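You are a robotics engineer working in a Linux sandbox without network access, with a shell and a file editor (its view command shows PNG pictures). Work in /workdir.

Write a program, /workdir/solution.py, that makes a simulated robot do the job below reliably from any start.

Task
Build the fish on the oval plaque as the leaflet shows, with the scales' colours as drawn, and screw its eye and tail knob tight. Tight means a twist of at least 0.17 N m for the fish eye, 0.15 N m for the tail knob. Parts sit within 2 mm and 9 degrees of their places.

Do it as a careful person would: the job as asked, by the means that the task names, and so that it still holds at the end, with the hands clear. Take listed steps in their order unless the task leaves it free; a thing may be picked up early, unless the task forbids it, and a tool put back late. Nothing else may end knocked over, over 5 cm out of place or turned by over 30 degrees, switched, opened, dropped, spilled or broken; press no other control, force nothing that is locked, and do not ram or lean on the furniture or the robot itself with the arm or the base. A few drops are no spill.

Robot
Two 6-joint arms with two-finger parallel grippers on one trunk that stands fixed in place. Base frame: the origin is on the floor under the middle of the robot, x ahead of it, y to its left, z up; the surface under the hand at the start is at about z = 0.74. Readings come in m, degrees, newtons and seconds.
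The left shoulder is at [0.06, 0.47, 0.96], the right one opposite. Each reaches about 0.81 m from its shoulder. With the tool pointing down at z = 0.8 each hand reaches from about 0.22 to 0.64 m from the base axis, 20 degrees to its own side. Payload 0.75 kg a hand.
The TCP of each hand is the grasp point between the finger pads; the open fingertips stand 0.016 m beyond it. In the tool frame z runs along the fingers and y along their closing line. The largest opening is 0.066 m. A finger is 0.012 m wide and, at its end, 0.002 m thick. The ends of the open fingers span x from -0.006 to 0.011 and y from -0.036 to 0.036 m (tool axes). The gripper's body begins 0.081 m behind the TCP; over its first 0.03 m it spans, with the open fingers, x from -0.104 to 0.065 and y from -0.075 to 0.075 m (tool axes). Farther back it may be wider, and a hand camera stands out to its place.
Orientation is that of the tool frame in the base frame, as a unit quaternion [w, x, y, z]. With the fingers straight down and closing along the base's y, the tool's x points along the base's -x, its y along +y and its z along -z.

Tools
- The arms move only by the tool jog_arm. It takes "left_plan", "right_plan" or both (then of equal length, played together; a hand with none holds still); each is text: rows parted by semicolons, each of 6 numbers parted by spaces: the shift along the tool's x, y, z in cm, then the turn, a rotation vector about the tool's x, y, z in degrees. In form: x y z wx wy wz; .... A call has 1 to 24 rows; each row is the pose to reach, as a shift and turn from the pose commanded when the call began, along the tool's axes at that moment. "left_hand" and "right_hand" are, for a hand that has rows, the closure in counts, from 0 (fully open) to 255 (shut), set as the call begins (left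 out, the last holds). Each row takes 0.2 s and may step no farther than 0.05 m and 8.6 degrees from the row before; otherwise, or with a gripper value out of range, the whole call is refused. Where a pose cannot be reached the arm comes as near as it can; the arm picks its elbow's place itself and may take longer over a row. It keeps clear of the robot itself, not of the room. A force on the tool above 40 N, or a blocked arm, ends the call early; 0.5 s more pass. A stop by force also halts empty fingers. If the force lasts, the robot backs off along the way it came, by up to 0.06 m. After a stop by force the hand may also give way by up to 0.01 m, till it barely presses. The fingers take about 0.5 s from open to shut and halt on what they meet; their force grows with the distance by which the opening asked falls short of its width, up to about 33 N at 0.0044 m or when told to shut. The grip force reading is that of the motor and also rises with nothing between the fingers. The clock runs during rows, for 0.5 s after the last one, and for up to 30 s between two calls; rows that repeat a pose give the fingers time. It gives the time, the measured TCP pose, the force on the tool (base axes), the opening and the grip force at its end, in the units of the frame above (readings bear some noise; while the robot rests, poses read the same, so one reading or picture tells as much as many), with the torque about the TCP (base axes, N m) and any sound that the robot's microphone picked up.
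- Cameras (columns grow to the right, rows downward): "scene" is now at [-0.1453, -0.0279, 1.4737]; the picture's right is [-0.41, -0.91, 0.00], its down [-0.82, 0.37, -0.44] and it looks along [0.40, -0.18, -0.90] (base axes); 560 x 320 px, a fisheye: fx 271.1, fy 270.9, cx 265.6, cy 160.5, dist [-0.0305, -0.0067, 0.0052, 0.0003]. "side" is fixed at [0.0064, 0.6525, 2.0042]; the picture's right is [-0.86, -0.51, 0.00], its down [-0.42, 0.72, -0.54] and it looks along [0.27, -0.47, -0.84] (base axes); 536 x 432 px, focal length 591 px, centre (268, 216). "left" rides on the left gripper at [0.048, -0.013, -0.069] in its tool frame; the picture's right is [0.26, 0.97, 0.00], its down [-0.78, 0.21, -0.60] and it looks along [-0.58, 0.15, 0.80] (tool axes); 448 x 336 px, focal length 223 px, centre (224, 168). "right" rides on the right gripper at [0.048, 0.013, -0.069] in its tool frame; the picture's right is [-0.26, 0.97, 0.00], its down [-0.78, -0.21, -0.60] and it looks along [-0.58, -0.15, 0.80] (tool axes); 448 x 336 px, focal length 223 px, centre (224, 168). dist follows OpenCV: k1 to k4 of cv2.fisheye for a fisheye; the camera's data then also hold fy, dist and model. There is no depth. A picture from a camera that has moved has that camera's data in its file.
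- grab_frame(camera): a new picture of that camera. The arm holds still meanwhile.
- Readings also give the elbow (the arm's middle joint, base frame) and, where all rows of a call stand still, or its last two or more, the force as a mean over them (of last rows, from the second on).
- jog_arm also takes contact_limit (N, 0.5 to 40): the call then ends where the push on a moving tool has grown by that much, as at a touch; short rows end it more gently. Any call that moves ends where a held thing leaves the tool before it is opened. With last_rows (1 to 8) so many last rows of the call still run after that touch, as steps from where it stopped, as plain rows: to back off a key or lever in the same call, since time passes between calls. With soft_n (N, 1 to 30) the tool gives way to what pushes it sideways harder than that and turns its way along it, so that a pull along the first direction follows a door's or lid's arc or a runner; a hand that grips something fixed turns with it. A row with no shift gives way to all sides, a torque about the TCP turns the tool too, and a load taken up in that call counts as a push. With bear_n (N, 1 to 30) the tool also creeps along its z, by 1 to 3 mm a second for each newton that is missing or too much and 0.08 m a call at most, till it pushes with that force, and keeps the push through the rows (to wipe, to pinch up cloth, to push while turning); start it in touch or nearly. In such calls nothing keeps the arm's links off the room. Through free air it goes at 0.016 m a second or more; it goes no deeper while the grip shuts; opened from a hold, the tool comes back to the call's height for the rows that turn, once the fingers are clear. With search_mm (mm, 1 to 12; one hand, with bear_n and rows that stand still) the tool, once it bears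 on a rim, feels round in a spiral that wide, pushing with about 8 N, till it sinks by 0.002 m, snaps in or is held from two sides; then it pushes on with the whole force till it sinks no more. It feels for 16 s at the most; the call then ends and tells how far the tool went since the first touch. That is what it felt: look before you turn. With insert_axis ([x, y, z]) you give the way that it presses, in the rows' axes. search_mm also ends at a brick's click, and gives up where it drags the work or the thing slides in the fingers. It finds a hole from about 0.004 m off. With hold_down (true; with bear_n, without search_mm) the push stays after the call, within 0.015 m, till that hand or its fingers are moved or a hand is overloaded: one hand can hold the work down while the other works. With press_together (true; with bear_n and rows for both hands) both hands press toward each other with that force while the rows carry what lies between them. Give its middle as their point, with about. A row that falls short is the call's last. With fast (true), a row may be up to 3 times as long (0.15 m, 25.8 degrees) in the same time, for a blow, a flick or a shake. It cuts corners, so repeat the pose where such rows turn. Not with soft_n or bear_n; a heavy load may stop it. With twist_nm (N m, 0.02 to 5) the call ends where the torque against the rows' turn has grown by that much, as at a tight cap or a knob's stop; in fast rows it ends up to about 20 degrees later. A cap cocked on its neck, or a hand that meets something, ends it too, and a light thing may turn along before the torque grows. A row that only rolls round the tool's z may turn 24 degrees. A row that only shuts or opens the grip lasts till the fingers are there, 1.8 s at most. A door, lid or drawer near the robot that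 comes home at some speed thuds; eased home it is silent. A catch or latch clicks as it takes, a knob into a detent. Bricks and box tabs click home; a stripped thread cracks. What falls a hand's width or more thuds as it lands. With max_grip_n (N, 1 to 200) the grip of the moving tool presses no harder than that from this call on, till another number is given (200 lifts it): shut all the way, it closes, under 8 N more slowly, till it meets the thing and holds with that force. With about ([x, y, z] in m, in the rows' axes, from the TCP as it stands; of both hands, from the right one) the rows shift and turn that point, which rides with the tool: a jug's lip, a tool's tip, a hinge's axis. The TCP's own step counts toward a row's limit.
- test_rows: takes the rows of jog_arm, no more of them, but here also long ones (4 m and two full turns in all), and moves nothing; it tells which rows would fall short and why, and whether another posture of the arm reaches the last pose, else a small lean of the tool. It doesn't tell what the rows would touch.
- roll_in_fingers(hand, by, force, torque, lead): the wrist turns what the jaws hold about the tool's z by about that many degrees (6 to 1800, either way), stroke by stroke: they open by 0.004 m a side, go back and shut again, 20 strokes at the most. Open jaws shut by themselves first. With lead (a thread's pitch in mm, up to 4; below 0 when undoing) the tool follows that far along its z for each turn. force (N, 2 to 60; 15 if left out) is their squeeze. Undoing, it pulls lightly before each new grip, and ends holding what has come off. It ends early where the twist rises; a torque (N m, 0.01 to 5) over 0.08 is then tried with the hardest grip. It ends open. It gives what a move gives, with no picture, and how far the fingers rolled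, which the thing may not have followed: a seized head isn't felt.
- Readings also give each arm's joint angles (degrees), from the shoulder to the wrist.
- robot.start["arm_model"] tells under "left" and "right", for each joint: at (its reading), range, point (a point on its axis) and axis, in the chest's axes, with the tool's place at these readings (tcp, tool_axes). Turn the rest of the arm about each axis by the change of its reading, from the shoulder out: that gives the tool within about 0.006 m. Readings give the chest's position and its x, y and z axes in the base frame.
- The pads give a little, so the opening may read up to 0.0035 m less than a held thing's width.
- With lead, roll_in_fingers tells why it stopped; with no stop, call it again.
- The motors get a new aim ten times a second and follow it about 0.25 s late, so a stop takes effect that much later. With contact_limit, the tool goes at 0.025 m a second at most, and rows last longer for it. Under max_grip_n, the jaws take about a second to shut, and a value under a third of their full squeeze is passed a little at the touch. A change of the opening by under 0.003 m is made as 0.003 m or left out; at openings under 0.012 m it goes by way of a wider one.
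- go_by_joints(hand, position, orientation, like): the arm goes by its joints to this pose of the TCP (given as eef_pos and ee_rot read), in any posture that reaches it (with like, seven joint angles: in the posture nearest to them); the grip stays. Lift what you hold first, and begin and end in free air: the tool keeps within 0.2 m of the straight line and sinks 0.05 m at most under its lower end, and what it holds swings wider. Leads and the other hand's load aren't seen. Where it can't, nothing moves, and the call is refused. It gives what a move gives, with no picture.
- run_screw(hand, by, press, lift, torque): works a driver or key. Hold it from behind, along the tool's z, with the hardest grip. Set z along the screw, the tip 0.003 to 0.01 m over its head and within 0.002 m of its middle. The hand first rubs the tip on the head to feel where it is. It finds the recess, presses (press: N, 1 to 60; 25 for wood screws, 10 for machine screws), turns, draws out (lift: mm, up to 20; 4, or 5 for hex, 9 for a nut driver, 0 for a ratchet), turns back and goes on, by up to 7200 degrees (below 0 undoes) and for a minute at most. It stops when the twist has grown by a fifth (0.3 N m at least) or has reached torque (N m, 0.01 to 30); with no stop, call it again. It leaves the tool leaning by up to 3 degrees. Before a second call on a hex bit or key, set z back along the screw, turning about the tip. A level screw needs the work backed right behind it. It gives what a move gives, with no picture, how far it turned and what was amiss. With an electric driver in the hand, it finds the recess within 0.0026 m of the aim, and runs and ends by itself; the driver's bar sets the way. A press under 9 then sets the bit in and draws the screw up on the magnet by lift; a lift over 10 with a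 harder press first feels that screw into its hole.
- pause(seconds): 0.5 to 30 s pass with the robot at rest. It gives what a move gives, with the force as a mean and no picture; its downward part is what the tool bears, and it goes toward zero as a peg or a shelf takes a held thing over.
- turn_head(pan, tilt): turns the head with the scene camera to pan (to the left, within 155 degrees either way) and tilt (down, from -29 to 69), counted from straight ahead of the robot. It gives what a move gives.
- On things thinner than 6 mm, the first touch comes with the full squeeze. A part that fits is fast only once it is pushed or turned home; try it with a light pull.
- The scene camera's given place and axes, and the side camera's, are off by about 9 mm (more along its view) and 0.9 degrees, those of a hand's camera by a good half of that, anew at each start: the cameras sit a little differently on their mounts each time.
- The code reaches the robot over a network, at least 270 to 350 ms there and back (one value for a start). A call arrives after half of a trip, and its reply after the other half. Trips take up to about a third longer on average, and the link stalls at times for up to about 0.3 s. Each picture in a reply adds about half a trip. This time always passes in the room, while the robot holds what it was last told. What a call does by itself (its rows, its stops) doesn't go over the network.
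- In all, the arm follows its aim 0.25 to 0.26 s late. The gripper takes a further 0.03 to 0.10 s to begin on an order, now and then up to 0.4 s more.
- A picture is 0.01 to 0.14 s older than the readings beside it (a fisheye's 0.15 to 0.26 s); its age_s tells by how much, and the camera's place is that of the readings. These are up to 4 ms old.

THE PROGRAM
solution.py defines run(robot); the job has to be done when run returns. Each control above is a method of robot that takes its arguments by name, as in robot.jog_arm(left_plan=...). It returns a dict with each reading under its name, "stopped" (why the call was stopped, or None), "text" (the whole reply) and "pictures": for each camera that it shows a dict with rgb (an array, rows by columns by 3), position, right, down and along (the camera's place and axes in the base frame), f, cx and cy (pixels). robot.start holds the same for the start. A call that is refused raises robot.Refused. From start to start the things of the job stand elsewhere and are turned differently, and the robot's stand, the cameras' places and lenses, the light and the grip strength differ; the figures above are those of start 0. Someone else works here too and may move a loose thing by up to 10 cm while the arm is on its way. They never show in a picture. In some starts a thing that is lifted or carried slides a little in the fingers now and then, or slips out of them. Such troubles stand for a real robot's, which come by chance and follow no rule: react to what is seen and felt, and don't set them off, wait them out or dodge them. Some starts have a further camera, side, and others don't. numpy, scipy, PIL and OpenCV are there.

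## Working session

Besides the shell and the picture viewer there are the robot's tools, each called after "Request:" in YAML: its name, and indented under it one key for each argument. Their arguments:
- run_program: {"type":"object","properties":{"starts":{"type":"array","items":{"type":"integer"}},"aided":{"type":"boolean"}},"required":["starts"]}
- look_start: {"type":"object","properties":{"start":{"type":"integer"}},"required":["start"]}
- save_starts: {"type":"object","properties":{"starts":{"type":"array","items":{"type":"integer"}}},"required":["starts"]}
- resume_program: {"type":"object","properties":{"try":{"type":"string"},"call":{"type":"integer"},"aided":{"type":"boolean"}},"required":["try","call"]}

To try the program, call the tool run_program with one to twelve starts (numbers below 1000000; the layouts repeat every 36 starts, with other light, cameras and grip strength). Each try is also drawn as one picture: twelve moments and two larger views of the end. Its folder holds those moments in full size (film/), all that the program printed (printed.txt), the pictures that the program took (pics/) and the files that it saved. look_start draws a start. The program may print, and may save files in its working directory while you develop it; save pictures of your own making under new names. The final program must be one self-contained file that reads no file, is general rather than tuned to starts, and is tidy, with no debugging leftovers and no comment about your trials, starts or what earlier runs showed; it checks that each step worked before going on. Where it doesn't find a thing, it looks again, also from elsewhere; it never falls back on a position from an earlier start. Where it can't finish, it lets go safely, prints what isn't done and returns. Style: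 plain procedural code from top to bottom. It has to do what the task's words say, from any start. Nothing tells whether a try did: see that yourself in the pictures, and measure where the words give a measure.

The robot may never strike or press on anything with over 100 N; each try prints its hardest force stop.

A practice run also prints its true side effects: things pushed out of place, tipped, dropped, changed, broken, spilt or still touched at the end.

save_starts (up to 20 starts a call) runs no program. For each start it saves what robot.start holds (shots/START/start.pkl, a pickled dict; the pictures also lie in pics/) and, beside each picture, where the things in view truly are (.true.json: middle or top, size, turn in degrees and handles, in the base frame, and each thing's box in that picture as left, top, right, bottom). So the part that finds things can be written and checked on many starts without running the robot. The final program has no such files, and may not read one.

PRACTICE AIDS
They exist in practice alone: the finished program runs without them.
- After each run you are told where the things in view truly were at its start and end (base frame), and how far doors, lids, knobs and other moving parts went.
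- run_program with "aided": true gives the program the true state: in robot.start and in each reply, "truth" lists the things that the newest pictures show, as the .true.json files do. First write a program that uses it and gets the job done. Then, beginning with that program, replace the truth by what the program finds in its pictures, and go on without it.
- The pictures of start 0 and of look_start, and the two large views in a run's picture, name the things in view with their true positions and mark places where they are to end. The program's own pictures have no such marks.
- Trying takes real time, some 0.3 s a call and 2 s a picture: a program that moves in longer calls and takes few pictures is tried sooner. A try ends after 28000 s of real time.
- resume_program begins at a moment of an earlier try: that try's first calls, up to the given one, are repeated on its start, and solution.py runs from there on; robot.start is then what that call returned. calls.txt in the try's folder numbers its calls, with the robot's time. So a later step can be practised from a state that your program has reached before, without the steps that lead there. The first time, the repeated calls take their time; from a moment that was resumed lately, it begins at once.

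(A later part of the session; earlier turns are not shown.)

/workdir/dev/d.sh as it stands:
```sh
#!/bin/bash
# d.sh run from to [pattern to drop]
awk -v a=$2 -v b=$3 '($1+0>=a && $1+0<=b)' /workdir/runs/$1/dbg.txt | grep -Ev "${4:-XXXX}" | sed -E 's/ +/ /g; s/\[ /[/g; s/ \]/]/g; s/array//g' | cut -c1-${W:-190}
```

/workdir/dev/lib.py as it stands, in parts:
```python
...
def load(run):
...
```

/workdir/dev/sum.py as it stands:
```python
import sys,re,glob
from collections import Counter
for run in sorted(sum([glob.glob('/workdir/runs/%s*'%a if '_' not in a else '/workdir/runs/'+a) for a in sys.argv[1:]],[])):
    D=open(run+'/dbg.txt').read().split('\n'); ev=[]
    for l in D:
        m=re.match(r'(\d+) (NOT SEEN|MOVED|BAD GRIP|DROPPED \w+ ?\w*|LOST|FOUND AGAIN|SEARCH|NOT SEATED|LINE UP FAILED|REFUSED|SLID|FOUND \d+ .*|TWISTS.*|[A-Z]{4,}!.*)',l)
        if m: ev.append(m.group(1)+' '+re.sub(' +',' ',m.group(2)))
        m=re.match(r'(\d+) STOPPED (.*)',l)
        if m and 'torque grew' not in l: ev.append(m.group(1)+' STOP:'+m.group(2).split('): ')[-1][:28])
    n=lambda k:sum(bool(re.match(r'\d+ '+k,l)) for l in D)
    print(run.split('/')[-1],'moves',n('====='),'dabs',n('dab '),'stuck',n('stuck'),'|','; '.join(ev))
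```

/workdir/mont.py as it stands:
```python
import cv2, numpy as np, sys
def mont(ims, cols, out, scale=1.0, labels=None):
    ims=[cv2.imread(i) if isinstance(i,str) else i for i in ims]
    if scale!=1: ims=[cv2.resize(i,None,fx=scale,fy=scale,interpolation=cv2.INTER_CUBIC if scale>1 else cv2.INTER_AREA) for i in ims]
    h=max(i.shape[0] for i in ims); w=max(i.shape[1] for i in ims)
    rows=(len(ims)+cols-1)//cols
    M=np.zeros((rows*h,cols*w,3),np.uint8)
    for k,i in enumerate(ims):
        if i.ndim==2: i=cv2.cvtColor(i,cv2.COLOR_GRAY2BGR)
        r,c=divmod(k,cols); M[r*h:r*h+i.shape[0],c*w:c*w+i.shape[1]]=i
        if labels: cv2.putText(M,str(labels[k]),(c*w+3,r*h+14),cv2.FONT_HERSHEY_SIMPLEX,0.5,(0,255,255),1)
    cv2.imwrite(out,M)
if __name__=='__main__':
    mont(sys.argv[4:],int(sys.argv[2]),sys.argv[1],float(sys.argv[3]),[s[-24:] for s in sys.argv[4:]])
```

```bash
cd /workdir && cat src/10_geo.py src/15_kin.py; cat dev/st1.py dev/ed.py dev/id2.py dev/mp.py; cat mk.sh
```

```text
"""Builds the fish on the oval plaque and screws its tail knob and eye tight."""
from itertools import product
from types import SimpleNamespace as Record

import cv2
import numpy as np
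from scipy.ndimage import map_coordinates, median_filter
from scipy.spatial.transform import Rotation

cv2.setNumThreads(1)
MM = 0.001
DEG = np.pi / 180
TABLE_Z = 0.74
HANDS = ("left", "right")


# ---------------------------------------------------------------- geometry

def rot(vector):
    return cv2.Rodrigues(np.array(vector, float))[0]


def rotvec(R):
    return Rotation.from_matrix(R).as_rotvec()


def rot_z(degrees):
    return rot([0, 0, degrees * DEG])


def pose(R=np.eye(3), p=(0, 0, 0)):
    T = np.eye(4)
    T[:3, :3], T[:3, 3] = R, p
    return T


def shift(x, y, z):
    return pose(p=(x, y, z))


def inv(T):
    return pose(T[:3, :3].T, -T[:3, :3].T @ T[:3, 3])


def apply(T, points):
    return np.asarray(points) @ T[:3, :3].T + T[:3, 3]


def apply_each(poses, points):
    return points @ np.swapaxes(poses[..., :3, :3], -1, -2) + poses[..., None, :3, 3]


def nudge(x):
    """The pose for a shift and a rotation vector."""
    return pose(rot(x[3:]), x[:3])


def gap(A, B):
    """The nudge that leads from A to B, in A's axes."""
    D = inv(A) @ B
    return np.r_[D[:3, 3], rotvec(D[:3, :3])]


def carried_to(T):
    """The matrix that turns a small nudge of a frame into that of a frame at T in it."""
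    R = T[:3, :3].T
    return np.block([[R, R @ np.cross(T[:3, 3], np.eye(3))], [np.zeros((3, 3)), R]])


def tilt_of(T):
    return np.arccos(np.clip(T[2, 2], -1, 1)) / DEG


def yaw_of(T):
    return np.arctan2(T[1, 0] - T[0, 1], T[0, 0] + T[1, 1]) / DEG


def wrap(degrees):
    return (degrees + 180) % 360 - 180


def norm(v):
    return np.linalg.norm(v, axis=-1)


def from_axes(axes, p):
    u, _, vt = np.linalg.svd(np.array(axes, float).T)
    return pose(u @ vt, p)


def tool_axes(heading, pitch=0, roll=0):
    """Fingers down, leaning by pitch toward the heading; with no roll the camera trails."""
    return rot_z(heading) @ rot([0, -pitch * DEG, 0]) @ np.diag([-1., 1, -1]) @ rot_z(-roll)


# ---------------------------------------------------------------- the arms' kinematics

SHOULDER = {"left": np.array([0.06, 0.47, 0.96]), "right": np.array([0.06, -0.47, 0.96])}
JOINT_SIGNS = {"left": np.array([-1, 1, 1, -1, 1, -1]), "right": np.ones(6)}
JOINT_AXES = np.eye(3)[[2, 1, 1, 2, 1, 2]]
LINKS = np.array([[0, 0, 0], [0.05955, 0, 0.3], [0, 0, 0.3], [0, 0, 0], [0, 0, 0], [0, 0, 0.2]])


def joint_frames(hand, q):
    frames = [pose(p=SHOULDER[hand])]
    for axis, link, angle in zip(JOINT_AXES, LINKS, q):
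        frames.append(frames[-1] @ pose(rot(axis * angle * DEG)) @ pose(p=link))
    return frames


def forward(hand, q):
    return joint_frames(hand, q)[-1]


def inverse(hand, T):
    """Joint angles in degrees, elbow up, for one tool pose or a stack of them."""
    x, y, z = np.moveaxis(T[..., :3, 3] - LINKS[5, 2] * T[..., :3, 2] - SHOULDER[hand], -1, 0)
    upper, fore, span = norm(LINKS[1]), norm(LINKS[2]), np.sqrt(x * x + y * y + z * z)
    crook = np.arctan2(LINKS[1, 0], LINKS[1, 2])
    bend = np.arccos(np.clip((span ** 2 - upper ** 2 - fore ** 2) / (2 * upper * fore), -1, 1))
    pan = np.arctan2(y, x)
    lean = np.arctan2(np.hypot(x, y), z) - np.arctan2(fore * np.sin(bend), upper + fore * np.cos(bend))
    forearm = Rotation.from_euler("ZY", np.c_[pan.ravel(), (lean + bend).ravel()]).as_matrix()
    W = np.swapaxes(forearm, 1, 2).reshape(T[..., :3, :3].shape) @ T[..., :3, :3]
    wrist = [np.arctan2(W[..., 1, 2], W[..., 0, 2]), np.arccos(np.clip(W[..., 2, 2], -1, 1)),
             np.arctan2(W[..., 2, 1], -W[..., 2, 0])]
    return np.stack([pan, lean - crook, bend + crook] + wrist, -1) / DEG


def sag_levers(hand, q):
    """The lever of the hand's weight about each joint."""
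    frames = joint_frames(hand, q)
    mass = apply(frames[-1], [0, 0, -0.1])
    return np.array([-np.cross(F[:3, :3] @ axis, mass - F[:3, 3])[2] for F, axis in zip(frames, JOINT_AXES)])


def trails(hand, q):
    """By how much each joint's command exceeds its angle while that angle falls, and while it rises."""
    return (np.array([[-0.1, -0.14, -0.06, -0.14, -0.17, -0.15], [0.1, 0.2, -0.05, 0.17, 0.22, 0.2]])
            - np.array([[0, 3.9, 3, 0, 0, 0], [0, 1.1, 0, 0, 0, 0]]) * sag_levers(hand, q))


def read_joints(reading, hand):
    """Joint angles from a reading, made finer by the tool's position."""
    q = np.delete(reading[hand + "_joint angles"], 2) * JOINT_SIGNS[hand]
    frames = joint_frames(hand, q)
    tcp = frames[-1][:3, 3]
    J = np.array([np.cross(F[:3, :3] @ axis, tcp - F[:3, 3]) for F, axis in zip(frames, JOINT_AXES)]).T
    return q + np.linalg.pinv(J) @ (np.array(reading[hand + "_eef_pos"]) - tcp) / DEG


exec(open('/workdir/dev/lib.py').read())
def jobat(run,n):
    k=max(int(f.split('job_')[1][:-4]) for f in glob.glob('/workdir/runs/%s/job_*.pkl'%run) if int(f.split('job_')[1][:-4])<=n)
    S=pickle.load(open('/workdir/runs/%s/job_%d.pkl'%(run,k),'rb')); S.pop('n'); job=Record(**S)
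    for t in job.parts+job.fitted+job.steps+[job.plaque]: t.kind=KINDS[t.kind.name]
    return job
def off_colour(job, view):
    plaque = inv(camera_pose(job.known, view)) @ job.plaque.T
    faces = np.array([paint(view, part.kind.shape, plaque @ part.seat) for part in job.fitted], int)
    labels = ((faces > 0) * (faces + 10 * np.arange(len(faces))[:, None, None] + 200 * (faces > 4))).max(0)
    seen = unshaded(view).rgb
    model = seen.copy()
    for label in np.unique(labels * view.free)[1:]:
        model[(labels == label) & view.free] = np.median(seen[(labels == label) & view.free], axis=0)
    size = view.f * MM / norm(plaque[:3, 3])
    seen, model = (blur(image, 1.5 * size) - blur(image, 4.5 * size) for image in (seen, blur(model, 0.7)))
    both, ours, theirs = (blur(product.sum(2) * view.free, 5 * size) for product in (seen * model, model * model, seen * seen))
    return (both + FLOOR) / np.sqrt((ours + FLOOR) * (theirs + FLOOR))
FLOOR=4
if __name__=='__main__':
  ims=[];lab=[]
  for a in sys.argv[1:]:
    run,ns=a.split(':'); L,V=stream(run)
    for n in map(int,ns.split(',')):
        k=min(V,key=lambda i:abs(i-n-.1)); v=V[k]; job=jobat(run,k); enter_view(job.known,v); jostle(job.known,job.plaque,2*MM,.6); track_work(job,v)
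        t=time.time(); m=off_colour(job,v); im=bgr(v); im[grow(m<.7,1)&~(m<.7)]=(255,255,0); im[grow(m<.55,1)&~(m<.55)]=(0,255,0); ims.append(im); lab.append('%s %d %.1fs'%(run[9:],k,time.time()-t))
  mont(ims,3,'/workdir/v/a.png',1,lab)
import glob as _g
def _p(f): return '/workdir/'+f if '/' in f else _g.glob('/workdir/src/'+f+'*')[0]
def sub(f,a,b,n=1):
    f=_p(f); s=open(f).read(); assert a in s,(f,a); assert n==0 or s.count(a)==1,('many',f,a); open(f,'w').write(s.replace(a,b))
def subdef(f,name,new):
    import re
    f=_p(f); s=open(f).read(); m=re.search(r'^def %s\(.*?(?=^\S|\Z)'%name,s[:],re.S|re.M)
    i=s.index('def %s('%name); m=re.search(r'\n\n\n(?=\S|\Z)|\Z',s[i:]); j=i+m.end()
    open(f,'w').write(s[:i]+(new.strip('\n')+'\n\n\n' if new.strip() else '')+s[j:])
import sys; A=sys.argv[1:]; __name__='x'; exec(open('/workdir/dev/st1.py').read())
def dbg(*a): pass
ims=[];lab=[]
for a in A:
    run,ns=a.split(':'); L,V=stream(run); ks=sorted(V)
    for n in ns.split(','):
        kind={'k':KNOB,'e':EYE,'s':SCALE,'h':HEAD}[n[-1]]; i=ks.index(int(n[:-1])); job=jobat(run,ks[i]+3); job.parts=[p for p in job.parts if p.kind is not kind]
        vs=[V[k] for k in ks[i-2:i+1]]
        for v in vs: enter_view(job.known,v); check_parts(job,v)
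        aim=apply(camera_pose(job.known,vs[2]),np.array([0,-.36,.93])*.16)
        spots=odd_spots(job,vs[0]); spot=min(spots,key=lambda s:norm(s-aim),default=aim)
        if norm((spot-aim)[:2])>.018: spot=np.r_[aim[:2],TABLE_Z+.028]
        t=time.time(); us=[unexplained(job,v) for v in vs[1:]]; C=[camera_pose(job.known,v) for v in us]
        b=identify(us,C,spot,[kind],job.arms['right'].wood)
        print(run,n,len(spots),spot*1e3,'%.2f'%b.score,b.score and (int(tilt_of(b.T)),apply(b.T,[0,0,.007])*1e3),'%.0fs'%(time.time()-t))
        for u,c in zip(us,C):
            im=bgr(u); im[~u.free]//=2
            if b.score: overlay(u,kind.shape,inv(c)@b.T,im,(0,255,0))
            x,y=project(u,apply(inv(c),spot)).astype(int); im=cv2.getRectSubPix(im,(130,130),(float(x),float(y))); ims.append(cv2.resize(im,(200,200))); lab.append(run[9:]+' '+n)
mont(ims,6,'/workdir/v/a.png',1,lab)
import sys; A=sys.argv[1:]; __name__='x'; exec(open('/workdir/dev/st1.py').read())
ims=[];lab=[]
for run in A:
    job=jobat(run,46); f=open('/workdir/runs/'+run+'/log.bin','rb'); acc=0; w=0
    while 1:
        e=pickle.load(f)
        if e['n']>34: break
        if e['what']=='view':
            v=Record(**e['view']); v.rgb=v.rgb.astype('f4'); v.mount=job.arms[v.hand].mount; v.free=~finger_mask(v,v.mount); rgb,s=from_above(v,camera_pose(job.known,v)); acc=acc+rgb*s[...,None]; w=w+s
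    im=(acc/(w[...,None]+1e-6)).astype('u1')[...,::-1].copy(); t=job.table; im[grow(t,1)&~t]=(0,255,0); im[np.abs(GRID[...,0]-job.leaflet)<.002]=(0,0,255)
    m=footprint_map(job.parts); im[grow(m,1)&~m]=(255,0,255); ims.append(cv2.resize(im[::-1,::-1],None,fx=.8,fy=.8)); lab.append(run)
mont(ims,2,'/workdir/v/a.png',1,lab)
#!/bin/bash
# usage: mk.sh [experiment]
cd /workdir
(echo "import os; os.environ['OPENBLAS_NUM_THREADS']='1'"; cat src/*.py $1 dev/wrap.py) > solution.py
python3 -m py_compile solution.py
```

```bash
cd /workdir && python3 dev/sum.py 028 | cut -c1-260; python3 - <<'E'
import pickle,glob
f=sorted(glob.glob('/workdir/shots/*/start.pkl'))[0]
S=pickle.load(open(f,'rb'))
for h in ('left','right'):
    m=S['arm_model'][h]
    print(h,[j['range'] for j in (m['joints'] if 'joints' in m else m) if isinstance(j,dict)] , list(m)[:10])
E
cat dev/wrap.py
```

```text
028_start56 moves 32 dabs 21 stuck 0 | 44 FOUND 19 []; 103 SLID; 109 SLID; 210 NOT SEEN; 223 INSPECT! [0.21 0.1 ] 0.20 ('scale', 128, array([0.2 , 0.11, 0.76])); 228 INSPECT! [0.35 0.11] 0.87 ('scale', 0, array([0.35, 0.11, 0.74])); 801 TWISTS [ 0. -0.08 -0.09
028_start57 moves 26 dabs 21 stuck 0 | 44 FOUND 19 []; 56 SLID; 68 NOT SEEN; 77 INSPECT! [ 0.62 -0.83] 0.77 ('fin', 2, array([ 0.62, -0.83, 0.74])); 653 TWISTS [0. 0.14 0.13 0.17 0.09 0.19 0.08]; 722 TWISTS [0. 0.2 0.28]
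028_start58 moves 32 dabs 21 stuck 0 | 44 FOUND 19 []; 235 STOP:the held thing left the tool; 237 DROPPED white scale; 247 INSPECT! [0.42 0.33] 0.72 ('scale', 1, array([0.42, 0.32, 0.74])); 301 SLID; 393 SLID; 565 SLID; 795 TWISTS [ 0. 0.09 0.1 0.08 0.08 0.05 
028_start59 moves 28 dabs 21 stuck 0 | 44 FOUND 20 ['head']; 71 NOT SEEN; 81 INSPECT! [ 0.67 -0.49] 0.84 ('fin', 2, array([ 0.67, -0.49, 0.74])); 470 SLID; 693 TWISTS [0. 0.27]; 767 TWISTS [0. 0.19 0.28]
028_start60 moves 23 dabs 21 stuck 0 | 44 FOUND 19 []; 56 LINE UP FAILED; 342 SLID; 383 SLID; 618 TWISTS [ 0. 0.12 0.07 0.06 0. -0.06 -0.07 -0.04 0.07 0.11 0.18 0.27]; 641 SLID; 711 TWISTS [0. 0.16 0.28]
028_start61 moves 32 dabs 21 stuck 0 | 44 FOUND 19 []; 70 NOT SEEN; 79 INSPECT! [ 0.22 -0.66] 0.86 ('fin', 0, array([ 0.22, -0.67, 0.74])); 165 SLID; 477 SLID; 683 SLID; 687 UNFIT! [-4.77 0.21 19.88] 178.67821637214723; 689 REST! [ 0.53 -0.26] tilt 0 fall 0; 7
028_start62 moves 46 dabs 16 stuck 0 | 44 FOUND 19 []; 398 SLID; 439 STOP:the held thing left the tool; 441 LINE UP FAILED; 441 DROPPED red scale; 450 INSPECT! [ 0.36 -0.27] 0.57 ('scale', 8, array([ 0.36, -0.27, 0.77])); 460 REST! [ 0.43 -0.08] tilt 0 fall 0;
028_start63 moves 31 dabs 32 stuck 11 | 44 FOUND 19 []; 58 SLID; 64 SLID; 118 REST! [ 0.55 -0.34] tilt 0 fall 0; 134 INSPECT! [ 0.56 -0.34] 0.86 ('fin', 0, array([ 0.56, -0.34, 0.74])); 263 SLID; 350 NOT SEEN; 359 INSPECT! [0.24 0. ] 0.81 ('scale', 1, array([0
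028_start64 moves 35 dabs 22 stuck 1 | 44 FOUND 18 ['white scale', 'white scale', 'white scale']; 202 SLID; 224 SLID; 228 SLID; 401 SLID; 466 SLID; 520 SEARCH; 531 INSPECT! [ 0.3 -0.03] 0.74 ('scale', 0, array([ 0.3 , -0.03, 0.74])); 659 INSPECT! [ 0.22 -0.56]
028_start65 moves 35 dabs 18 stuck 2 | 44 FOUND 19 ['red scale', 'red scale', 'red scale', 'red scale', 'red scale', 'red scale', 'head']; 138 NOT SEEN; 148 INSPECT! [0.31 0.11] 0.83 ('scale', 0, array([0.29, 0.12, 0.74])); 164 SLID; 167 SLID; 350 SLID; 531 SL
028_start66 moves 27 dabs 21 stuck 0 | 44 FOUND 19 []; 263 SLID; 693 TWISTS [0. 0.11 0.27]; 783 TWISTS [ 0. 0.04 0.05 0.03 0. 0. -0.06 -0.04 -0.01 -0.04 0.14 0.12 0.24]
028_start67 moves 33 dabs 21 stuck 0 | 44 FOUND 19 []; 46 NOT SEEN; 55 INSPECT! [ 0.38 -0.65] 0.88 ('fin', 0, array([ 0.38, -0.65, 0.74])); 645 INSPECT! [0.25 0.06] 0.73 ('scale', 0, array([0.25, 0.06, 0.74])); 840 TWISTS [ 0. 0.15 0.16 0.06 0.06 0. -0.03 0.01
left [] ['at', 'range', 'point', 'axis', 'slides', 'tcp', 'tool_axes']
right [] ['at', 'range', 'point', 'axis', 'slides', 'tcp', 'tool_axes']

# ---- development logging
import pickle as _pk, time as _tm, traceback as _tb, copy as _cp
np.set_printoptions(suppress=True, linewidth=200, precision=2)
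U = np.array([1e3, 1e3, 1e3, 1 / DEG, 1 / DEG, 1 / DEG])
_F = open('log.bin', 'wb'); _N = [0]; _TR = [None]; _D = open('dbg.txt', 'w')
def dbg(*a): print(_N[0], *a, file=_D, flush=True)
def rec(**k): _pk.dump(dict(k, n=_N[0]), _F); _F.flush()
_ask = ask
def ask(job, control, **arguments):
    _N[0] += 1
    try: r = _ask(job, control, **arguments)
    except job.robot.Refused as e:
        dbg('REFUSED', control, e, arguments); raise
    if r.get('truth'): _TR[0] = r['truth']
    if r['stopped']: dbg('STOPPED', control, r['stopped'])
    rec(what='call', name=control, k=arguments, r={k: v for k, v in r.items() if k != 'pictures'}, before={h: a.command for h, a in job.arms.items()})
    return r
_look = look
def look(job, arm):
    v = _look(job, arm); v.n = _N[0]
    rec(what='view', view=dict(vars(v), rgb=v.rgb.astype('u1'), free=None), C=camera_pose(job.known, v))
    return v
_fit = fit_shape
def fit_shape(view, shape, T0, spread, levels, start=None, free=None):
    f = _fit(view, shape, T0, spread, levels, start, free)
    who = _tb.extract_stack(limit=2)[0].name
    if who not in ('find_parts', 'ways_to_lie', 'identify', '<listcomp>', 'plaque_guesses'):
        name = [k.name for k in LOOSE_KINDS + [PLAQUE] if k.shape is shape]
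        rec(what='fit', who=who, view=view.n, kind=name and name[0], T0=T0, spread=spread, fit=f and dict(vars(f)))
        dbg('  fit', who, view.n, name and name[0], f and '%.2f strain %.1f x %s' % (f.score, f.strain, f.x * U))
    return f
def snapshot(job, name):
    _pk.dump(dict(known=job.known, arms=job.arms, table=job.table, steps=job.steps, lost=job.lost, leaflet=job.leaflet, plaque=job.plaque, parts=job.parts, fitted=job.fitted, n=_N[0]), open(name, 'wb'))
def truth_of(job, part, T=None):
    if not _TR[0]: return None
    T = part.T if T is None else T
    off = {'scale': -5.3, 'fin': -13.7, 'tail': 25, 'plaque': 12}.get(part.kind.name, 0)
    c = [t for t in _TR[0] if part.kind.name in t['name'] and (part.kind is not SCALE or part.colour in t['name'])]
    t = min(c, key=lambda t: norm(np.array(t['centre'][:2]) - T[:2, 3]), default=None)
    if t is None or norm(np.array(t['centre'][:2]) - T[:2, 3]) > .04: return None
    return (pose(rot_z(t['yaw']), t['centre'][:2] + [t['foot_top_z'][0]]) @ shift(off * MM, 0, 0))[:3, 3] * 1e3, t['yaw'], t['tilt'], t['foot_top_z']
_run = run
def run(robot):
    t = _tm.time()
    try: _run(robot)
    finally: print('real %.0f s, cpu %.0f s' % (_tm.time() - t, _tm.process_time()))
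```

```bash
cd /workdir && python3 - <<'E'
import pickle,glob
f=sorted(glob.glob('/workdir/shots/*/start.pkl'))[0]
S=pickle.load(open(f,'rb'))
for h in ('left','right'):
    print(h,S['arm_model'][h]['range'])
E
for s in 56 57 58 59 60 61 63 64 66 67; do echo -n "$s: "; grep TWISTS runs/028_start$s/dbg.txt | python3 -c "
import sys,re
print([ (l.split()[0],max(map(float,re.findall(r'-?\d+\.\d*',l.split('[')[1])))) for l in sys.stdin])"; done; grep -c DROPPED runs/028_start*/dbg.txt; cat dev/lib.py; ls runs/028_start56 | head -20; du -sh runs; df -h . | tail -1
```

```text
left [[-175.0, 175.0], [-104.0, 70.0], [0.0, 0.0], [2.0, 178.0], [-175.0, 175.0], [-105.0, 126.0], [-175.0, 175.0]]
right [[-175.0, 175.0], [-104.0, 70.0], [0.0, 0.0], [2.0, 178.0], [-175.0, 175.0], [-105.0, 126.0], [-175.0, 175.0]]
56: [('801', 0.25), ('877', 0.31)]
57: [('653', 0.19), ('722', 0.28)]
58: [('795', 0.24), ('889', 0.26)]
59: [('693', 0.27), ('767', 0.28)]
60: [('618', 0.27), ('711', 0.28)]
61: [('779', 0.24), ('861', 0.27)]
63: [('835', 0.24), ('931', 0.22)]
64: [('952', 0.23), ('1023', 0.28)]
66: [('693', 0.27), ('783', 0.24)]
67: [('840', 0.21), ('930', 0.23)]
runs/028_start56/dbg.txt:0
runs/028_start57/dbg.txt:0
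runs/028_start58/dbg.txt:1
runs/028_start59/dbg.txt:0
runs/028_start60/dbg.txt:0
runs/028_start61/dbg.txt:0
runs/028_start62/dbg.txt:1
runs/028_start63/dbg.txt:2
runs/028_start64/dbg.txt:1
runs/028_start65/dbg.txt:0
runs/028_start66/dbg.txt:0
runs/028_start67/dbg.txt:0
import sys,os,glob,pickle,time,json; sys.path.insert(0,'/workdir')
os.environ['OMP_NUM_THREADS']='1'; os.environ['OPENBLAS_NUM_THREADS']='1'
for f in sorted(glob.glob('/workdir/src/*.py')): exec(compile(open(f).read(),f,'exec'))
from mont import mont
np.set_printoptions(suppress=True,linewidth=200,precision=2)
U=np.array([1e3,1e3,1e3,1/DEG,1/DEG,1/DEG])
def mkview(p): return Record(rgb=p['rgb'].astype('f4'),f=p['f'],centre=np.array([p['cx'],p['cy']])-.5,softness=.6,C=from_axes([p['right'],p['down'],p['along']],p['position']))
def show(view,shape,T,size=200):
    u=project(view,apply(T,shape.points)); c=(u.min(0)+u.max(0))/2; r=max((u.max(0)-u.min(0)).max()/2+8,10); r=min(r,260); z=size/(2*r); corner=c-r
    im=cv2.warpAffine(view.rgb,np.array([[z,0,(.5-corner[0])*z-.5],[0,z,(.5-corner[1])*z-.5]]),(size,size),flags=cv2.INTER_CUBIC).clip(0,255).astype('u1')[...,::-1].copy()
    l=paint(view,shape,T,corner,(size,size),z); e=(l!=np.roll(l,1,0))|(l!=np.roll(l,1,1)); o=im.copy(); o[e]=o[e]*.4+np.array([255,0,255])*.6
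    return np.vstack([im,o])
def load(run):
    L=pickle.load(open('/workdir/runs/'+run+'/log.pkl','rb')); out=[]
    for h in HANDS:
        p=L[0]['r']['pictures'][h]; X=inv(forward(h,read_joints(L[0]['r'],h)))@mkview(p).C; vs=[]
        for i,e in enumerate(L):
            if h in e['r'].get('pictures',{}):
                v=mkview(e['r']['pictures'][h]); v.width=e['last'][h+'_width']; v.tag=e['tag']; v.i=i; v.hand=h; v.q=inverse(h,v.C@inv(X)); v.truth=e['r'].get('truth'); v.run=run
                if e['last'][h+'_joint angles'][5]>0: vs.append(v)
        M=fit_mount([v for v in vs if v.width>.065],X)
        for v in vs: v.mount=M; v.free=~finger_mask(v,M); v.C=forward(h,v.q)@M
        out+=vs
    return out
KINDS={k.name:k for k in LOOSE_KINDS+[PLAQUE]}
def stream(run):
    f=open(glob.glob('/workdir/runs/'+run+'/log.bin')[0],'rb'); L=[]
    while 1:
        try: L.append(pickle.load(f))
        except (EOFError,pickle.UnpicklingError): break
    V={}
    for e in L:
        if e['what']=='view':
            v=Record(**e['view']); v.rgb=v.rgb.astype('f4'); v.C=e['C']; v.free=~finger_mask(v,v.mount); V[v.n]=v
    return L,V
def bgr(v): return v.rgb.clip(0,255).astype('u1')[...,::-1].copy()
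def overlay(v,shape,T,im=None,col=(255,0,255)):
    im=bgr(v) if im is None else im; l=paint(v,shape,T); e=(l!=np.roll(l,1,0))|(l!=np.roll(l,1,1)); im[e]=im[e]*.4+np.array(col)*.6; return im
def cached(pat='*',half=None):
    fs=sorted(glob.glob('/workdir/cache/'+pat+'.pkl'))
    for f in fs if half is None else fs[half::2]:
        V,truth=pickle.load(open(f,'rb'))
        for v in V: v.rgb=v.rgb.astype('f4')
        yield os.path.basename(f)[:-4],V,truth
def jobs(pat='*',half=None):
    fs=sorted(glob.glob('/workdir/cache/job_'+pat+'.j'))
    for f in fs if half is None else fs[half::2]:
        job=pickle.load(open(f,'rb'))
        for t in job.parts+[job.plaque]+job.steps: t.kind=KINDS[t.kind]
        yield os.path.basename(f)[4:-2],job
calls.txt
dbg.txt
film
film.png
job_115.pkl
job_132.pkl
job_161.pkl
job_184.pkl
job_205.pkl
job_228.pkl
job_252.pkl
job_269.pkl
job_293.pkl
job_310.pkl
job_336.pkl
job_357.pkl
job_380.pkl
job_398.pkl
job_425.pkl
job_44.pkl
10G	runs
/dev/vda        252G   13G   69G  16% /
```

```bash
cd /workdir && python3 dev/sum.py 028 | grep -E 'start6[345]' | tr ';' '\n' | grep -v SLID | cut -c1-130 | head -90
```

```text
028_start63 moves 31 dabs 32 stuck 11 | 44 FOUND 19 []
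 118 REST! [ 0.55 -0.34] tilt 0 fall 0
 134 INSPECT! [ 0.56 -0.34] 0.86 ('fin', 0, array([ 0.56, -0.34, 0.74]))
 350 NOT SEEN
 359 INSPECT! [0.24 0. ] 0.81 ('scale', 1, array([0.24, 0. , 0.74]))
 499 STOP:the held thing left the tool
 501 DROPPED red scale
 511 INSPECT! [0.29 0.19] 0.83 ('scale', 0, array([0.29, 0.19, 0.74]))
 563 STOP:the held thing left the tool
 565 DROPPED teal scale
 575 INSPECT! [0.42 0.04] 0.82 ('scale', 0, array([0.43, 0.05, 0.74]))
 835 TWISTS [ 0. 0.11 0.03 0.15 0.04 0. 0. -0.01 -0.05 -0.19 -0.17 0. 0.16 0.24]
 931 TWISTS [ 0. 0.09 0.05 0.01 0.03 -0.03 -0.08 0.02 -0.17 -0.07 -0.04 0.11 0.22 0.19]
028_start64 moves 35 dabs 22 stuck 1 | 44 FOUND 18 ['white scale', 'white scale', 'white scale']
 520 SEARCH
 531 INSPECT! [ 0.3 -0.03] 0.74 ('scale', 0, array([ 0.3 , -0.03, 0.74]))
 659 INSPECT! [ 0.22 -0.56] 0.67 ('tail knob', 4, array([ 0.22, -0.56, 0.74]))
 692 INSPECT! [ 0.22 -0.56] 0.68 ('tail knob', 3, array([ 0.22, -0.56, 0.74]))
 725 INSPECT! [ 0.22 -0.56] 0.68 ('tail knob', 3, array([ 0.22, -0.56, 0.74]))
 757 INSPECT! [ 0.22 -0.56] 0.67 ('tail knob', 3, array([ 0.22, -0.56, 0.74]))
 766 STOP:the held thing left the tool
 768 DROPPED tail knob
 778 INSPECT! [ 0.23 -0.55] 0.67 ('tail knob', 3, array([ 0.23, -0.55, 0.74]))
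 811 INSPECT! [ 0.23 -0.55] 0.68 ('tail knob', 4, array([ 0.23, -0.55, 0.74]))
 844 INSPECT! [ 0.23 -0.55] 0.68 ('tail knob', 4, array([ 0.23, -0.56, 0.74]))
 861 UNFIT! [-4.92 -0.05 20.26] 179.201222336567
 863 REST! [ 0.47 -0.12] tilt 0 fall 0
 879 INSPECT! [ 0.47 -0.12] 0.70 ('tail knob', 4, array([ 0.47, -0.12, 0.74]))
 952 TWISTS [ 0. -0.05 0.03 0.18 0.23]
 1023 TWISTS [0. 0.07 0.19 0.28]
028_start65 moves 35 dabs 18 stuck 2 | 44 FOUND 19 ['red scale', 'red scale', 'red scale', 'red scale', 'red scale', 'red scale', 
 138 NOT SEEN
 148 INSPECT! [0.31 0.11] 0.83 ('scale', 0, array([0.29, 0.12, 0.74]))
 540 SEARCH
 564 INSPECT! [ 0.32 -0.23] 0.19 ('scale', 45, array([ 0.31, -0.22, 0.77]))
 579 INSPECT! [ 0.28 -0.89] 0.44 ('scale', 133, array([ 0.27, -0.88, 0.76]))
 585 INSPECT! [ 0.25 -0.87] 0.29 ('scale', 3, array([ 0.24, -0.89, 0.74]))
 593 INSPECT! [ 0.41 -0.93] 0.21 ('scale', 40, array([ 0.41, -0.94, 0.75]))
 599 INSPECT! [ 0.7 -0.94] 0.10 ('scale', 39, array([ 0.7 , -0.94, 0.75]))
 599 SEARCH
 606 INSPECT! [ 0.29 -0.04] 0.26 ('scale', 144, array([ 0.3 , -0.05, 0.76]))
 614 INSPECT! [ 0.37 -0.12] 0.15 ('scale', 169, array([ 0.36, -0.09, 0.79]))
 618 INSPECT! [ 0.44 -0.16] 0.28 ('scale', 131, array([ 0.46, -0.15, 0.83]))
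 626 INSPECT! [ 0.28 -0.27] 0.67 ('scale', 48, array([ 0.28, -0.27, 0.77]))
 636 BAD GRIP
 645 INSPECT! [ 0.33 -0.23] 0.26 ('scale', 5, array([ 0.32, -0.23, 0.75]))
 649 INSPECT! [ 0.33 -0.22] 0.13 ('scale', 28, array([ 0.32, -0.19, 0.78]))
 656 INSPECT! [ 0.39 -0.12] 0.20 ('scale', 133, array([ 0.4 , -0.11, 0.83]))
 662 INSPECT! [ 0.43 -0.21] 0.36 ('scale', 55, array([ 0.45, -0.22, 0.82]))
 662 SEARCH
 669 INSPECT! [ 0.29 -0.27] 0.67 ('scale', 45, array([ 0.29, -0.28, 0.76]))
 679 BAD GRIP
 688 INSPECT! [ 0.32 -0.23] 0.35 ('scale', 1, array([ 0.32, -0.23, 0.75]))
 692 INSPECT! [ 0.33 -0.21] 0.16 ('scale', 2, array([ 0.32, -0.22, 0.75]))
 698 INSPECT! [ 0.39 -0.12] 0.17 ('scale', 175, array([ 0.39, -0.13, 0.8 ]))
 704 INSPECT! [ 0.41 -0.24] 0.00 0
 708 INSPECT! [ 0.43 -0.21] 0.35 ('scale', 54, array([ 0.45, -0.22, 0.82]))
 708 SEARCH
 715 INSPECT! [ 0.29 -0.27] 0.66 ('scale', 24, array([ 0.29, -0.27, 0.76]))
 721 MOVED
 729 INSPECT! [ 0.33 -0.23] 0.23 ('scale', 6, array([ 0.32, -0.22, 0.75]))
 736 INSPECT! [ 0.32 -0.24] 0.29 ('scale', 36, array([ 0.32, -0.24, 0.78]))
 740 INSPECT! [ 0.39 -0.12] 0.19 ('scale', 131, array([ 0.39, -0.11, 0.84]))
 746 INSPECT! [ 0.41 -0.24] 0.03 ('scale', 53, array([ 0.4 , -0.24, 0.79]))
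 750 INSPECT! [ 0.43 -0.21] 0.37 ('scale', 44, array([ 0.43, -0.2 , 0.83]))
 750 SEARCH
 757 INSPECT! [ 0.29 -0.27] 0.62 ('scale', 56, array([ 0.28, -0.27, 0.77]))
 773 BAD GRIP
 783 INSPECT! [ 0.32 -0.23] 0.20 ('scale', 3, array([ 0.32, -0.23, 0.75]))
 787 INSPECT! [ 0.34 -0.22] 0.24 ('scale', 42, array([ 0.32, -0.21, 0.76]))
 793 INSPECT! [ 0.44 -0.22] 0.51 ('scale', 24, array([ 0.46, -0.23, 0.8 ]))
 795 NOT SEEN
 802 INSPECT! [ 0.42 -0.23] 0.00 0
 806 INSPECT! [ 0.41 -0.18] 0.03 ('scale', 40, array([ 0.42, -0.17, 0.79]))
 814 INSPECT! [ 0.53 -0.21] 0.38 ('scale', 52, array([ 0.51, -0.2 , 0.75]))
 819 INSPECT! [ 0.42 -0.24] 0.13 ('scale', 39, array([ 0.44, -0.23, 0.78]))
 826 INSPECT! [ 0.42 -0.23] 0.03 ('scale', 167, array([ 0.41, -0.24, 0.8 ]))
 830 INSPECT! [ 0.43 -0.17] 0.26 ('scale', 149, array([ 0.45, -0.17, 0.84]))
 836 INSPECT! [ 0.24 -0.2 ] 0.27 ('scale', 2, array([ 0.24, -0.2 , 0.74]))
 841 INSPECT! [ 0.33 -0.21] 0.20 ('scale', 17, array([ 0.32, -0.22, 0.76]))
 841 SEARCH
 847 INSPECT! [ 0.49 -0.26] 0.68 ('scale', 88, array([ 0.47, -0.27, 0.78]))
 847 SEARCH
 854 INSPECT! [ 0.49 -0.24] 0.52 ('scale', 72, array([ 0.49, -0.25, 0.77]))
 864 BAD GRIP
 872 GONE! white scale [ 0.48 -0.27]
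 880 INSPECT! [ 0.32 -0.23] 0.25 ('scale', 119, array([ 0.35, -0.26, 0.76]))
 880 SEARCH
 887 INSPECT! [ 0.49 -0.26] 0.71 ('scale', 88, array([ 0.48, -0.27, 0.76]))
 890 NOT SEEN
```

```bash
cd /workdir && W=170 dev/d.sh 028_start64 626 700 'fit ' | head -50; echo; W=170 dev/d.sh 028_start63 44 118 'fit ' | head -50
```

```text
626 RESULT head [-0.58 0.77 -0.21] tilt 0.6 yaw 0.1 None
626 ===== tail knob [0.22 -0.56] right 4.5 pitch 0 False t 1206.3
630 sighted [2.74 -1.79 -0.11 0.04 0.1 0.] tool off [-1.39 -1.65 -52.07 -0.1 0.31 0.48]
633 sighted [2.69 -1.9 -0.02 0.02 0.01 -0.] tool off [-0.26 -1.41 -50.94 -0.14 0.43 0.48]
636 sighted [2.87 -1.83 0.04 0.01 0.03 0.] tool off [0.31 -1.1 -50.52 -0.3 0.58 0.26]
639 sighted [2.78 -1.91 0.07 0.01 0.02 -0.] tool off [0.55 -0.46 -50.05 -0.46 0.6 0.28]
642 sighted [2.99 -1.85 -0.17 0.01 0.11 -0.] tool off [1.27 0.05 -49.45 -0.56 0.82 -0.14]
645 sighted [3.11 -2.08 0.02 0.02 0.1 0.] tool off [2.15 0.55 -48.32 -0.73 1.02 -0.61]
648 sighted [3.22 -2.14 -0.13 0.04 0.1 -0.] tool off [3.43 1.08 -47.26 -0.93 1.25 -1.2]
659 INSPECT! [0.22 -0.56] 0.67 ('tail knob', 4, ([0.22, -0.56, 0.74]))
659 ===== tail knob [0.22 -0.56] right 5.0 pitch 0 False t 1256.1
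663 sighted [1.95 -1.19 -0.02 0.15 0.06 -0.] tool off [-1.91 0.17 -48.33 -0.68 0.14 -0.23]
666 sighted [2.24 -1.03 0.05 0.14 0.04 0.] tool off [-1.08 0.56 -47.19 -0.77 0.32 -0.78]
669 sighted [2.03 -1.24 -0.01 0.13 0. 0.] tool off [0.1 1.19 -45.45 -0.94 0.45 -1.48]
672 sighted [2.25 -1.44 -0.14 0.16 0.06 0.] tool off [0.84 2. -43.62 -1.14 0.68 -2.21]
675 sighted [2.4 -1.27 -0.06 0.12 0.01 -0.] tool off [2.07 3.1 -41.27 -1.28 0.85 -2.96]
678 sighted [2.3 -1.27 0.02 0.14 0.05 0.] tool off [3.1 3.91 -38.8 -1.56 1.07 -3.51]
681 sighted [2.21 -1.36 -0.08 0.14 0.05 0.] tool off [4.63 5.53 -36.22 -1.87 1.48 -4.02]
692 INSPECT! [0.22 -0.56] 0.68 ('tail knob', 3, ([0.22, -0.56, 0.74]))
692 ===== tail knob [0.22 -0.56] right 4.1 pitch 0 False t 1308.0
696 sighted [1.23 -1.04 -0.06 0.02 0.08 0.] tool off [-1.08 0.6 -45.79 -0.34 -0.11 0.02]
699 sighted [1.67 -1.33 -0.17 -0. 0.12 0.] tool off [-0.35 1.44 -44. -0.4 0.15 -0.57]

44 FOUND 19 []
44 ===== fin [0.28 -0.69] right 0.8 pitch 0 False t 54.0
46 sighted [-0.83 -0.47 1.56 0.18 -0.33 0.24] tool off [2.26 0.42 -39.32 0.52 0.49 0.29]
48 sighted [-1.26 -0.19 1.72 0.14 -0.23 -0.24] tool off [0.58 -0.01 -15.96 -0.03 -0.1 -0.21]
50 sighted [-1. -0.27 0.77 -0.17 -0.13 0.08] tool off [1.64 0.09 -1.12 -0.51 0.24 0.08]
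52 sighted [-1.14 -0.02 1.17 -0.05 -0.22 0.12] tool off [-0.15 -0.83 -0.17 -0.05 -0.07 -0.22]
53 grip 0.0154 0.0148
58 SLID [-0.08 1.14 2.71 2.03 0.9 0.6]
58 aim [-0.81 1.3 18.57 2.28 1.22 -0.37] held [4.43 0.74 21.05]
60 aim [-1.45 -1.03 9.02 0.81 0.61 -0.28] held [4.53 0.73 21.01]
61 dab [0. 0.] 0 [1.86 -1.79 7.75 -0.07 -0.52 -0.11] [0.3, -1.6, 11.3]
62 wiggled [2.94 -2.31 7.25 -0.15 -0.85 -0.25] [0.7, -0.2, 13.0]
62 stuck
64 SLID [-1.21 1.64 1.33 7.74 6.55 -0.05]
64 aim [-0.94 2.36 20.58 7.5 6.28 0.3] held [6.4 1.02 19.64]
66 aim [0.08 0.14 9.27 0.72 0.33 -0.01] held [6.69 1.15 19.12]
67 dab [0. 0.] 0 [2.83 -1.51 8.16 -0.18 -0.61 0.11] [-3.8, -3.3, 16.1]
68 wiggled [4.48 -1.59 7.98 -0.2 -1.06 0.14] [-2.6, -2.9, 12.3]
68 stuck
70 aim [-1.57 0.54 18.03 3.34 2.87 1.11] held [6.9 0.93 19.21]
72 aim [-0.47 1.08 10.95 0.5 0.25 -0.45] held [7.05 1. 18.91]
73 dab [-0.25 0.] 0 [-0.41 2.11 3.74 0.08 -0.04 0.15] [-4.1, -1.8, 9.2]
74 wiggled [-0.32 1.96 3.42 -0.03 -0.18 0.14] [-5.0, -4.1, 10.3]
74 stuck
76 aim [-0.23 1.88 18.33 -0.61 -2.03 0.42] held [6.98 1.29 18.41]
78 aim [0.61 0.73 7.8 -2.11 -0.93 -0.52] held [6.4 0.94 19.39]
79 dab [0.75 0.] 0 [0.8 1.18 6.24 -0.05 -0.11 0.14] [-7.1, -3.0, 18.0]
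80 wiggled [0.67 1.2 6.18 0.04 -0.52 0.21] [-13.4, -9.6, 14.0]
80 stuck
82 aim [-1.08 0.93 20.29 2.3 1.55 0.22] held [7.09 1.12 18.55]
84 aim [-1.23 -2.08 8.75 -1.94 -1.16 -0.45] held [6.51 0.88 19.19]
85 dab [-1. -0.75] 0 [1.95 -1.73 8.51 -0.1 -0.81 -0.14] [-4.4, -3.6, 12.9]
86 wiggled [4.7 -1.72 8.22 -0.21 -1.24 -0.04] [-1.8, -1.9, 10.9]
86 stuck
88 aim [-4.3 1.01 17.97 2.38 1.85 0.21] held [7. 1.05 18.71]
90 aim [-0.77 0.64 9.21 -0.18 0.13 -0.25] held [6.93 0.96 18.85]
91 dab [-1.25 0.25] 0 [-0.43 2.49 3.7 -0.06 -0.4 0.05] [-1.5, -0.6, 8.0]
92 wiggled [-0.29 2.36 3.3 -0.07 -0.61 -0.02] [-2.2, 0.7, 9.7]
92 stuck
94 aim [-1.45 0.23 17.73 0.14 -0.93 -0.05] held [7.04 1.18 18.34]
96 aim [-1.37 -0.36 9.42 0.19 -0.15 0.38] held [6.99 1.17 18.47]
97 dab [0. -1.25] 0 [2. -1.37 9. -0.22 -0.77 0.1] [-7.3, -5.6, 14.7]
98 wiggled [6.26 -1.56 8.63 -0.3 -1.38 0.2] [-1.2, -1.2, 12.0]
98 stuck
100 aim [-3.68 0.79 17.06 0.52 1.37 0.07] held [7.02 1.06 18.57]
102 aim [-1.66 -0.63 9.47 -0.28 -0.3 -0.31] held [6.91 0.97 18.85]
103 dab [-1.5 0.5] 0 [-0.53 2.62 3.56 0.09 -0.33 0.1] [-5.9, -4.7, 7.2]
104 wiggled [-0.18 2.48 3.27 0.11 -0.5 -0.09] [-5.6, -4.5, 7.7]
104 stuck
106 aim [-0.8 -0.17 18.58 0.07 -1.19 0.21] held [6.89 1.17 18.39]
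```

```bash
cd /workdir && cat > dev/q1.py <<'E'
import sys,pickle,numpy as np
np.set_printoptions(suppress=True,precision=3,linewidth=200)
run,a,b=sys.argv[1],int(sys.argv[2]),int(sys.argv[3]); hand=sys.argv[4]
f=open('/workdir/runs/%s/log.bin'%run,'rb')
while 1:
    try: e=pickle.load(f)
    except EOFError: break
    if e['n']>b: break
    if e['what']=='call' and e['n']>=a and 'time' in e['r'] and e['name']!='grab_frame':
        r=e['r']; t=[l for l in r['text'].split('\n') if 'reach' in l or 'short' in l or 'stopp' in l.lower()]
        print(e['n'],e['name'][:5],r[hand+'_eef_pos'],r[hand+'_joint angles'],r[hand+'_wrist_force'],' '.join(t)[:int(sys.argv[5]) if len(sys.argv)>5 else 200])
E
python3 dev/q1.py 028_start64 626 640 right 300; python3 dev/q1.py 028_start64 758 766 right 150; python3 dev/q1.py 028_start64 845 856 right 150
```

```text
627 jog_a [0.3433, -0.3513, 0.8383] [26.8, 6.9, 0.0, 128.6, -8.9, 44.5, 117.6] [-0.6, 0.0, -6.3] 
628 jog_a [0.2254, -0.563, 0.8121] [-27.7, -6.7, 0.0, 154.3, -3.1, 31.1, 152.2] [0.7, -1.5, 4.7] right hand out of reach, approached as far as the arm can: row 17 (row 17: the arm would meet the robot's body; short by 0.004 m and 0.0 degrees)
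629 go_by [0.2248, -0.5629, 0.8115] [-27.6, -6.6, 0.0, 154.4, -3.3, 30.9, 152.5] [0.5, -1.3, -4.6] 
631 jog_a [0.2261, -0.5627, 0.8103] [-27.6, -6.2, 0.0, 154.4, -2.9, 30.4, 152.2] [1.2, 1.0, 5.8] right hand out of reach, approached as far as the arm can: row 1 (row 1: the arm would meet the robot's body; short by 0.004 m and 0.0 degrees)
632 go_by [0.226, -0.5629, 0.8103] [-27.6, -6.2, 0.0, 154.3, -3.2, 30.4, 152.5] [-0.1, 0.2, 1.4] 
634 jog_a [0.2269, -0.5635, 0.8097] [-27.5, -6.0, 0.0, 154.3, -3.3, 30.1, 152.5] [-0.8, -0.6, 5.4] right hand out of reach, approached as far as the arm can: row 1 (row 1: the arm would meet the robot's body; short by 0.007 m and 0.0 degrees)
635 go_by [0.227, -0.5635, 0.8097] [-27.5, -6.0, 0.0, 154.3, -3.3, 30.0, 152.5] [-2.3, 0.9, 0.4] 
637 jog_a [0.2273, -0.5637, 0.8094] [-27.5, -5.9, 0.0, 154.3, -3.3, 29.9, 152.5] [-0.2, 0.0, 6.1] right hand out of reach, approached as far as the arm can: row 1 (row 1: the arm would meet the robot's body; short by 0.007 m and 0.0 degrees)
638 go_by [0.2273, -0.564, 0.8095] [-27.5, -5.9, 0.0, 154.3, -3.6, 29.9, 152.7] [0.4, -0.3, 0.0] 
640 jog_a [0.228, -0.5642, 0.8085] [-27.5, -5.6, 0.0, 154.3, -3.4, 29.5, 152.1] [0.1, 0.8, 6.4] right hand out of reach, approached as far as the arm can: row 1 (row 1: the arm would meet the robot's body; short by 0.005 m and 0.0 degrees)
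758 jog_a [0.2266, -0.5653, 0.8383] [-27.4, -12.6, 0.0, 152.0, -3.5, 39.4, 59.7] [0.5, -0.7, -5.9] 
759 jog_a [0.2484, -0.5711, 0.7941] [-21.4, 14.7, 0.0, 134.6, -9.0, 53.3, -7.4] [0.6, -0.4, 2.8] 
761 jog_a [0.2402, -0.5685, 0.772] [-21.7, 18.1, 0.0, 136.4, -9.6, 48.1, -7.1] [1.5, 0.1, 4.0] 
763 jog_a [0.2339, -0.5677, 0.7564] [-22.2, 20.8, 0.0, 137.7, -10.3, 43.9, -7.0] [2.7, -0.7, 2.9] 
765 jog_a [0.2332, -0.5671, 0.7559] [-22.2, 20.9, 0.0, 137.8, -10.2, 43.9, -6.9] [-0.5, 0.1, 1.0] 
766 jog_a [0.2309, -0.5685, 0.8346] [-22.2, 5.0, 0.0, 136.9, -8.8, 60.7, -8.9] [1.7, 0.6, 0.1] stopped in row 7 (right hand): the held thing left the tool; the commanded pose is now the measured one
845 jog_a [0.2342, -0.5586, 0.8381] [-24.9, -11.6, 0.0, 151.2, -3.1, 39.7, 62.2] [0.3, 1.3, -5.5] 
846 jog_a [0.2324, -0.5583, 0.7989] [-25.2, -2.5, 0.0, 154.1, -4.1, 27.1, 141.3] [1.5, 0.1, 2.9] 
848 jog_a [0.2328, -0.5564, 0.774] [-25.3, 4.9, 0.0, 154.2, -3.7, 20.7, 140.9] [-1.3, 0.9, 4.4] 
850 jog_a [0.2342, -0.5565, 0.7593] [-25.3, 9.3, 0.0, 154.2, -3.8, 16.1, 141.0] [1.1, -0.7, 4.3] 
852 jog_a [0.2353, -0.5562, 0.7589] [-25.3, 9.4, 0.0, 154.2, -3.3, 15.5, 140.4] [0.2, 0.2, 4.3] 
853 jog_a [0.2333, -0.5593, 0.8364] [-25.3, -11.6, 0.0, 151.6, -3.1, 38.8, 140.2] [0.2, 1.3, -6.1] 
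854 jog_a [0.2701, -0.423, 0.8377] [14.6, -8.2, 0.0, 147.8, -3.3, 39.1, 54.6] [-3.8, -0.9, 0.0] 
855 jog_a [0.3036, -0.2851, 0.8379] [38.7, 6.2, 0.0, 129.4, -3.5, 43.3, -46.5] [-4.8, -4.7, -0.3] 
856 jog_a [0.3306, -0.1739, 0.8269] [48.9, 21.5, 0.0, 108.0, -3.5, 49.4, -140.0] [1.6, -0.1, 3.2] 
```

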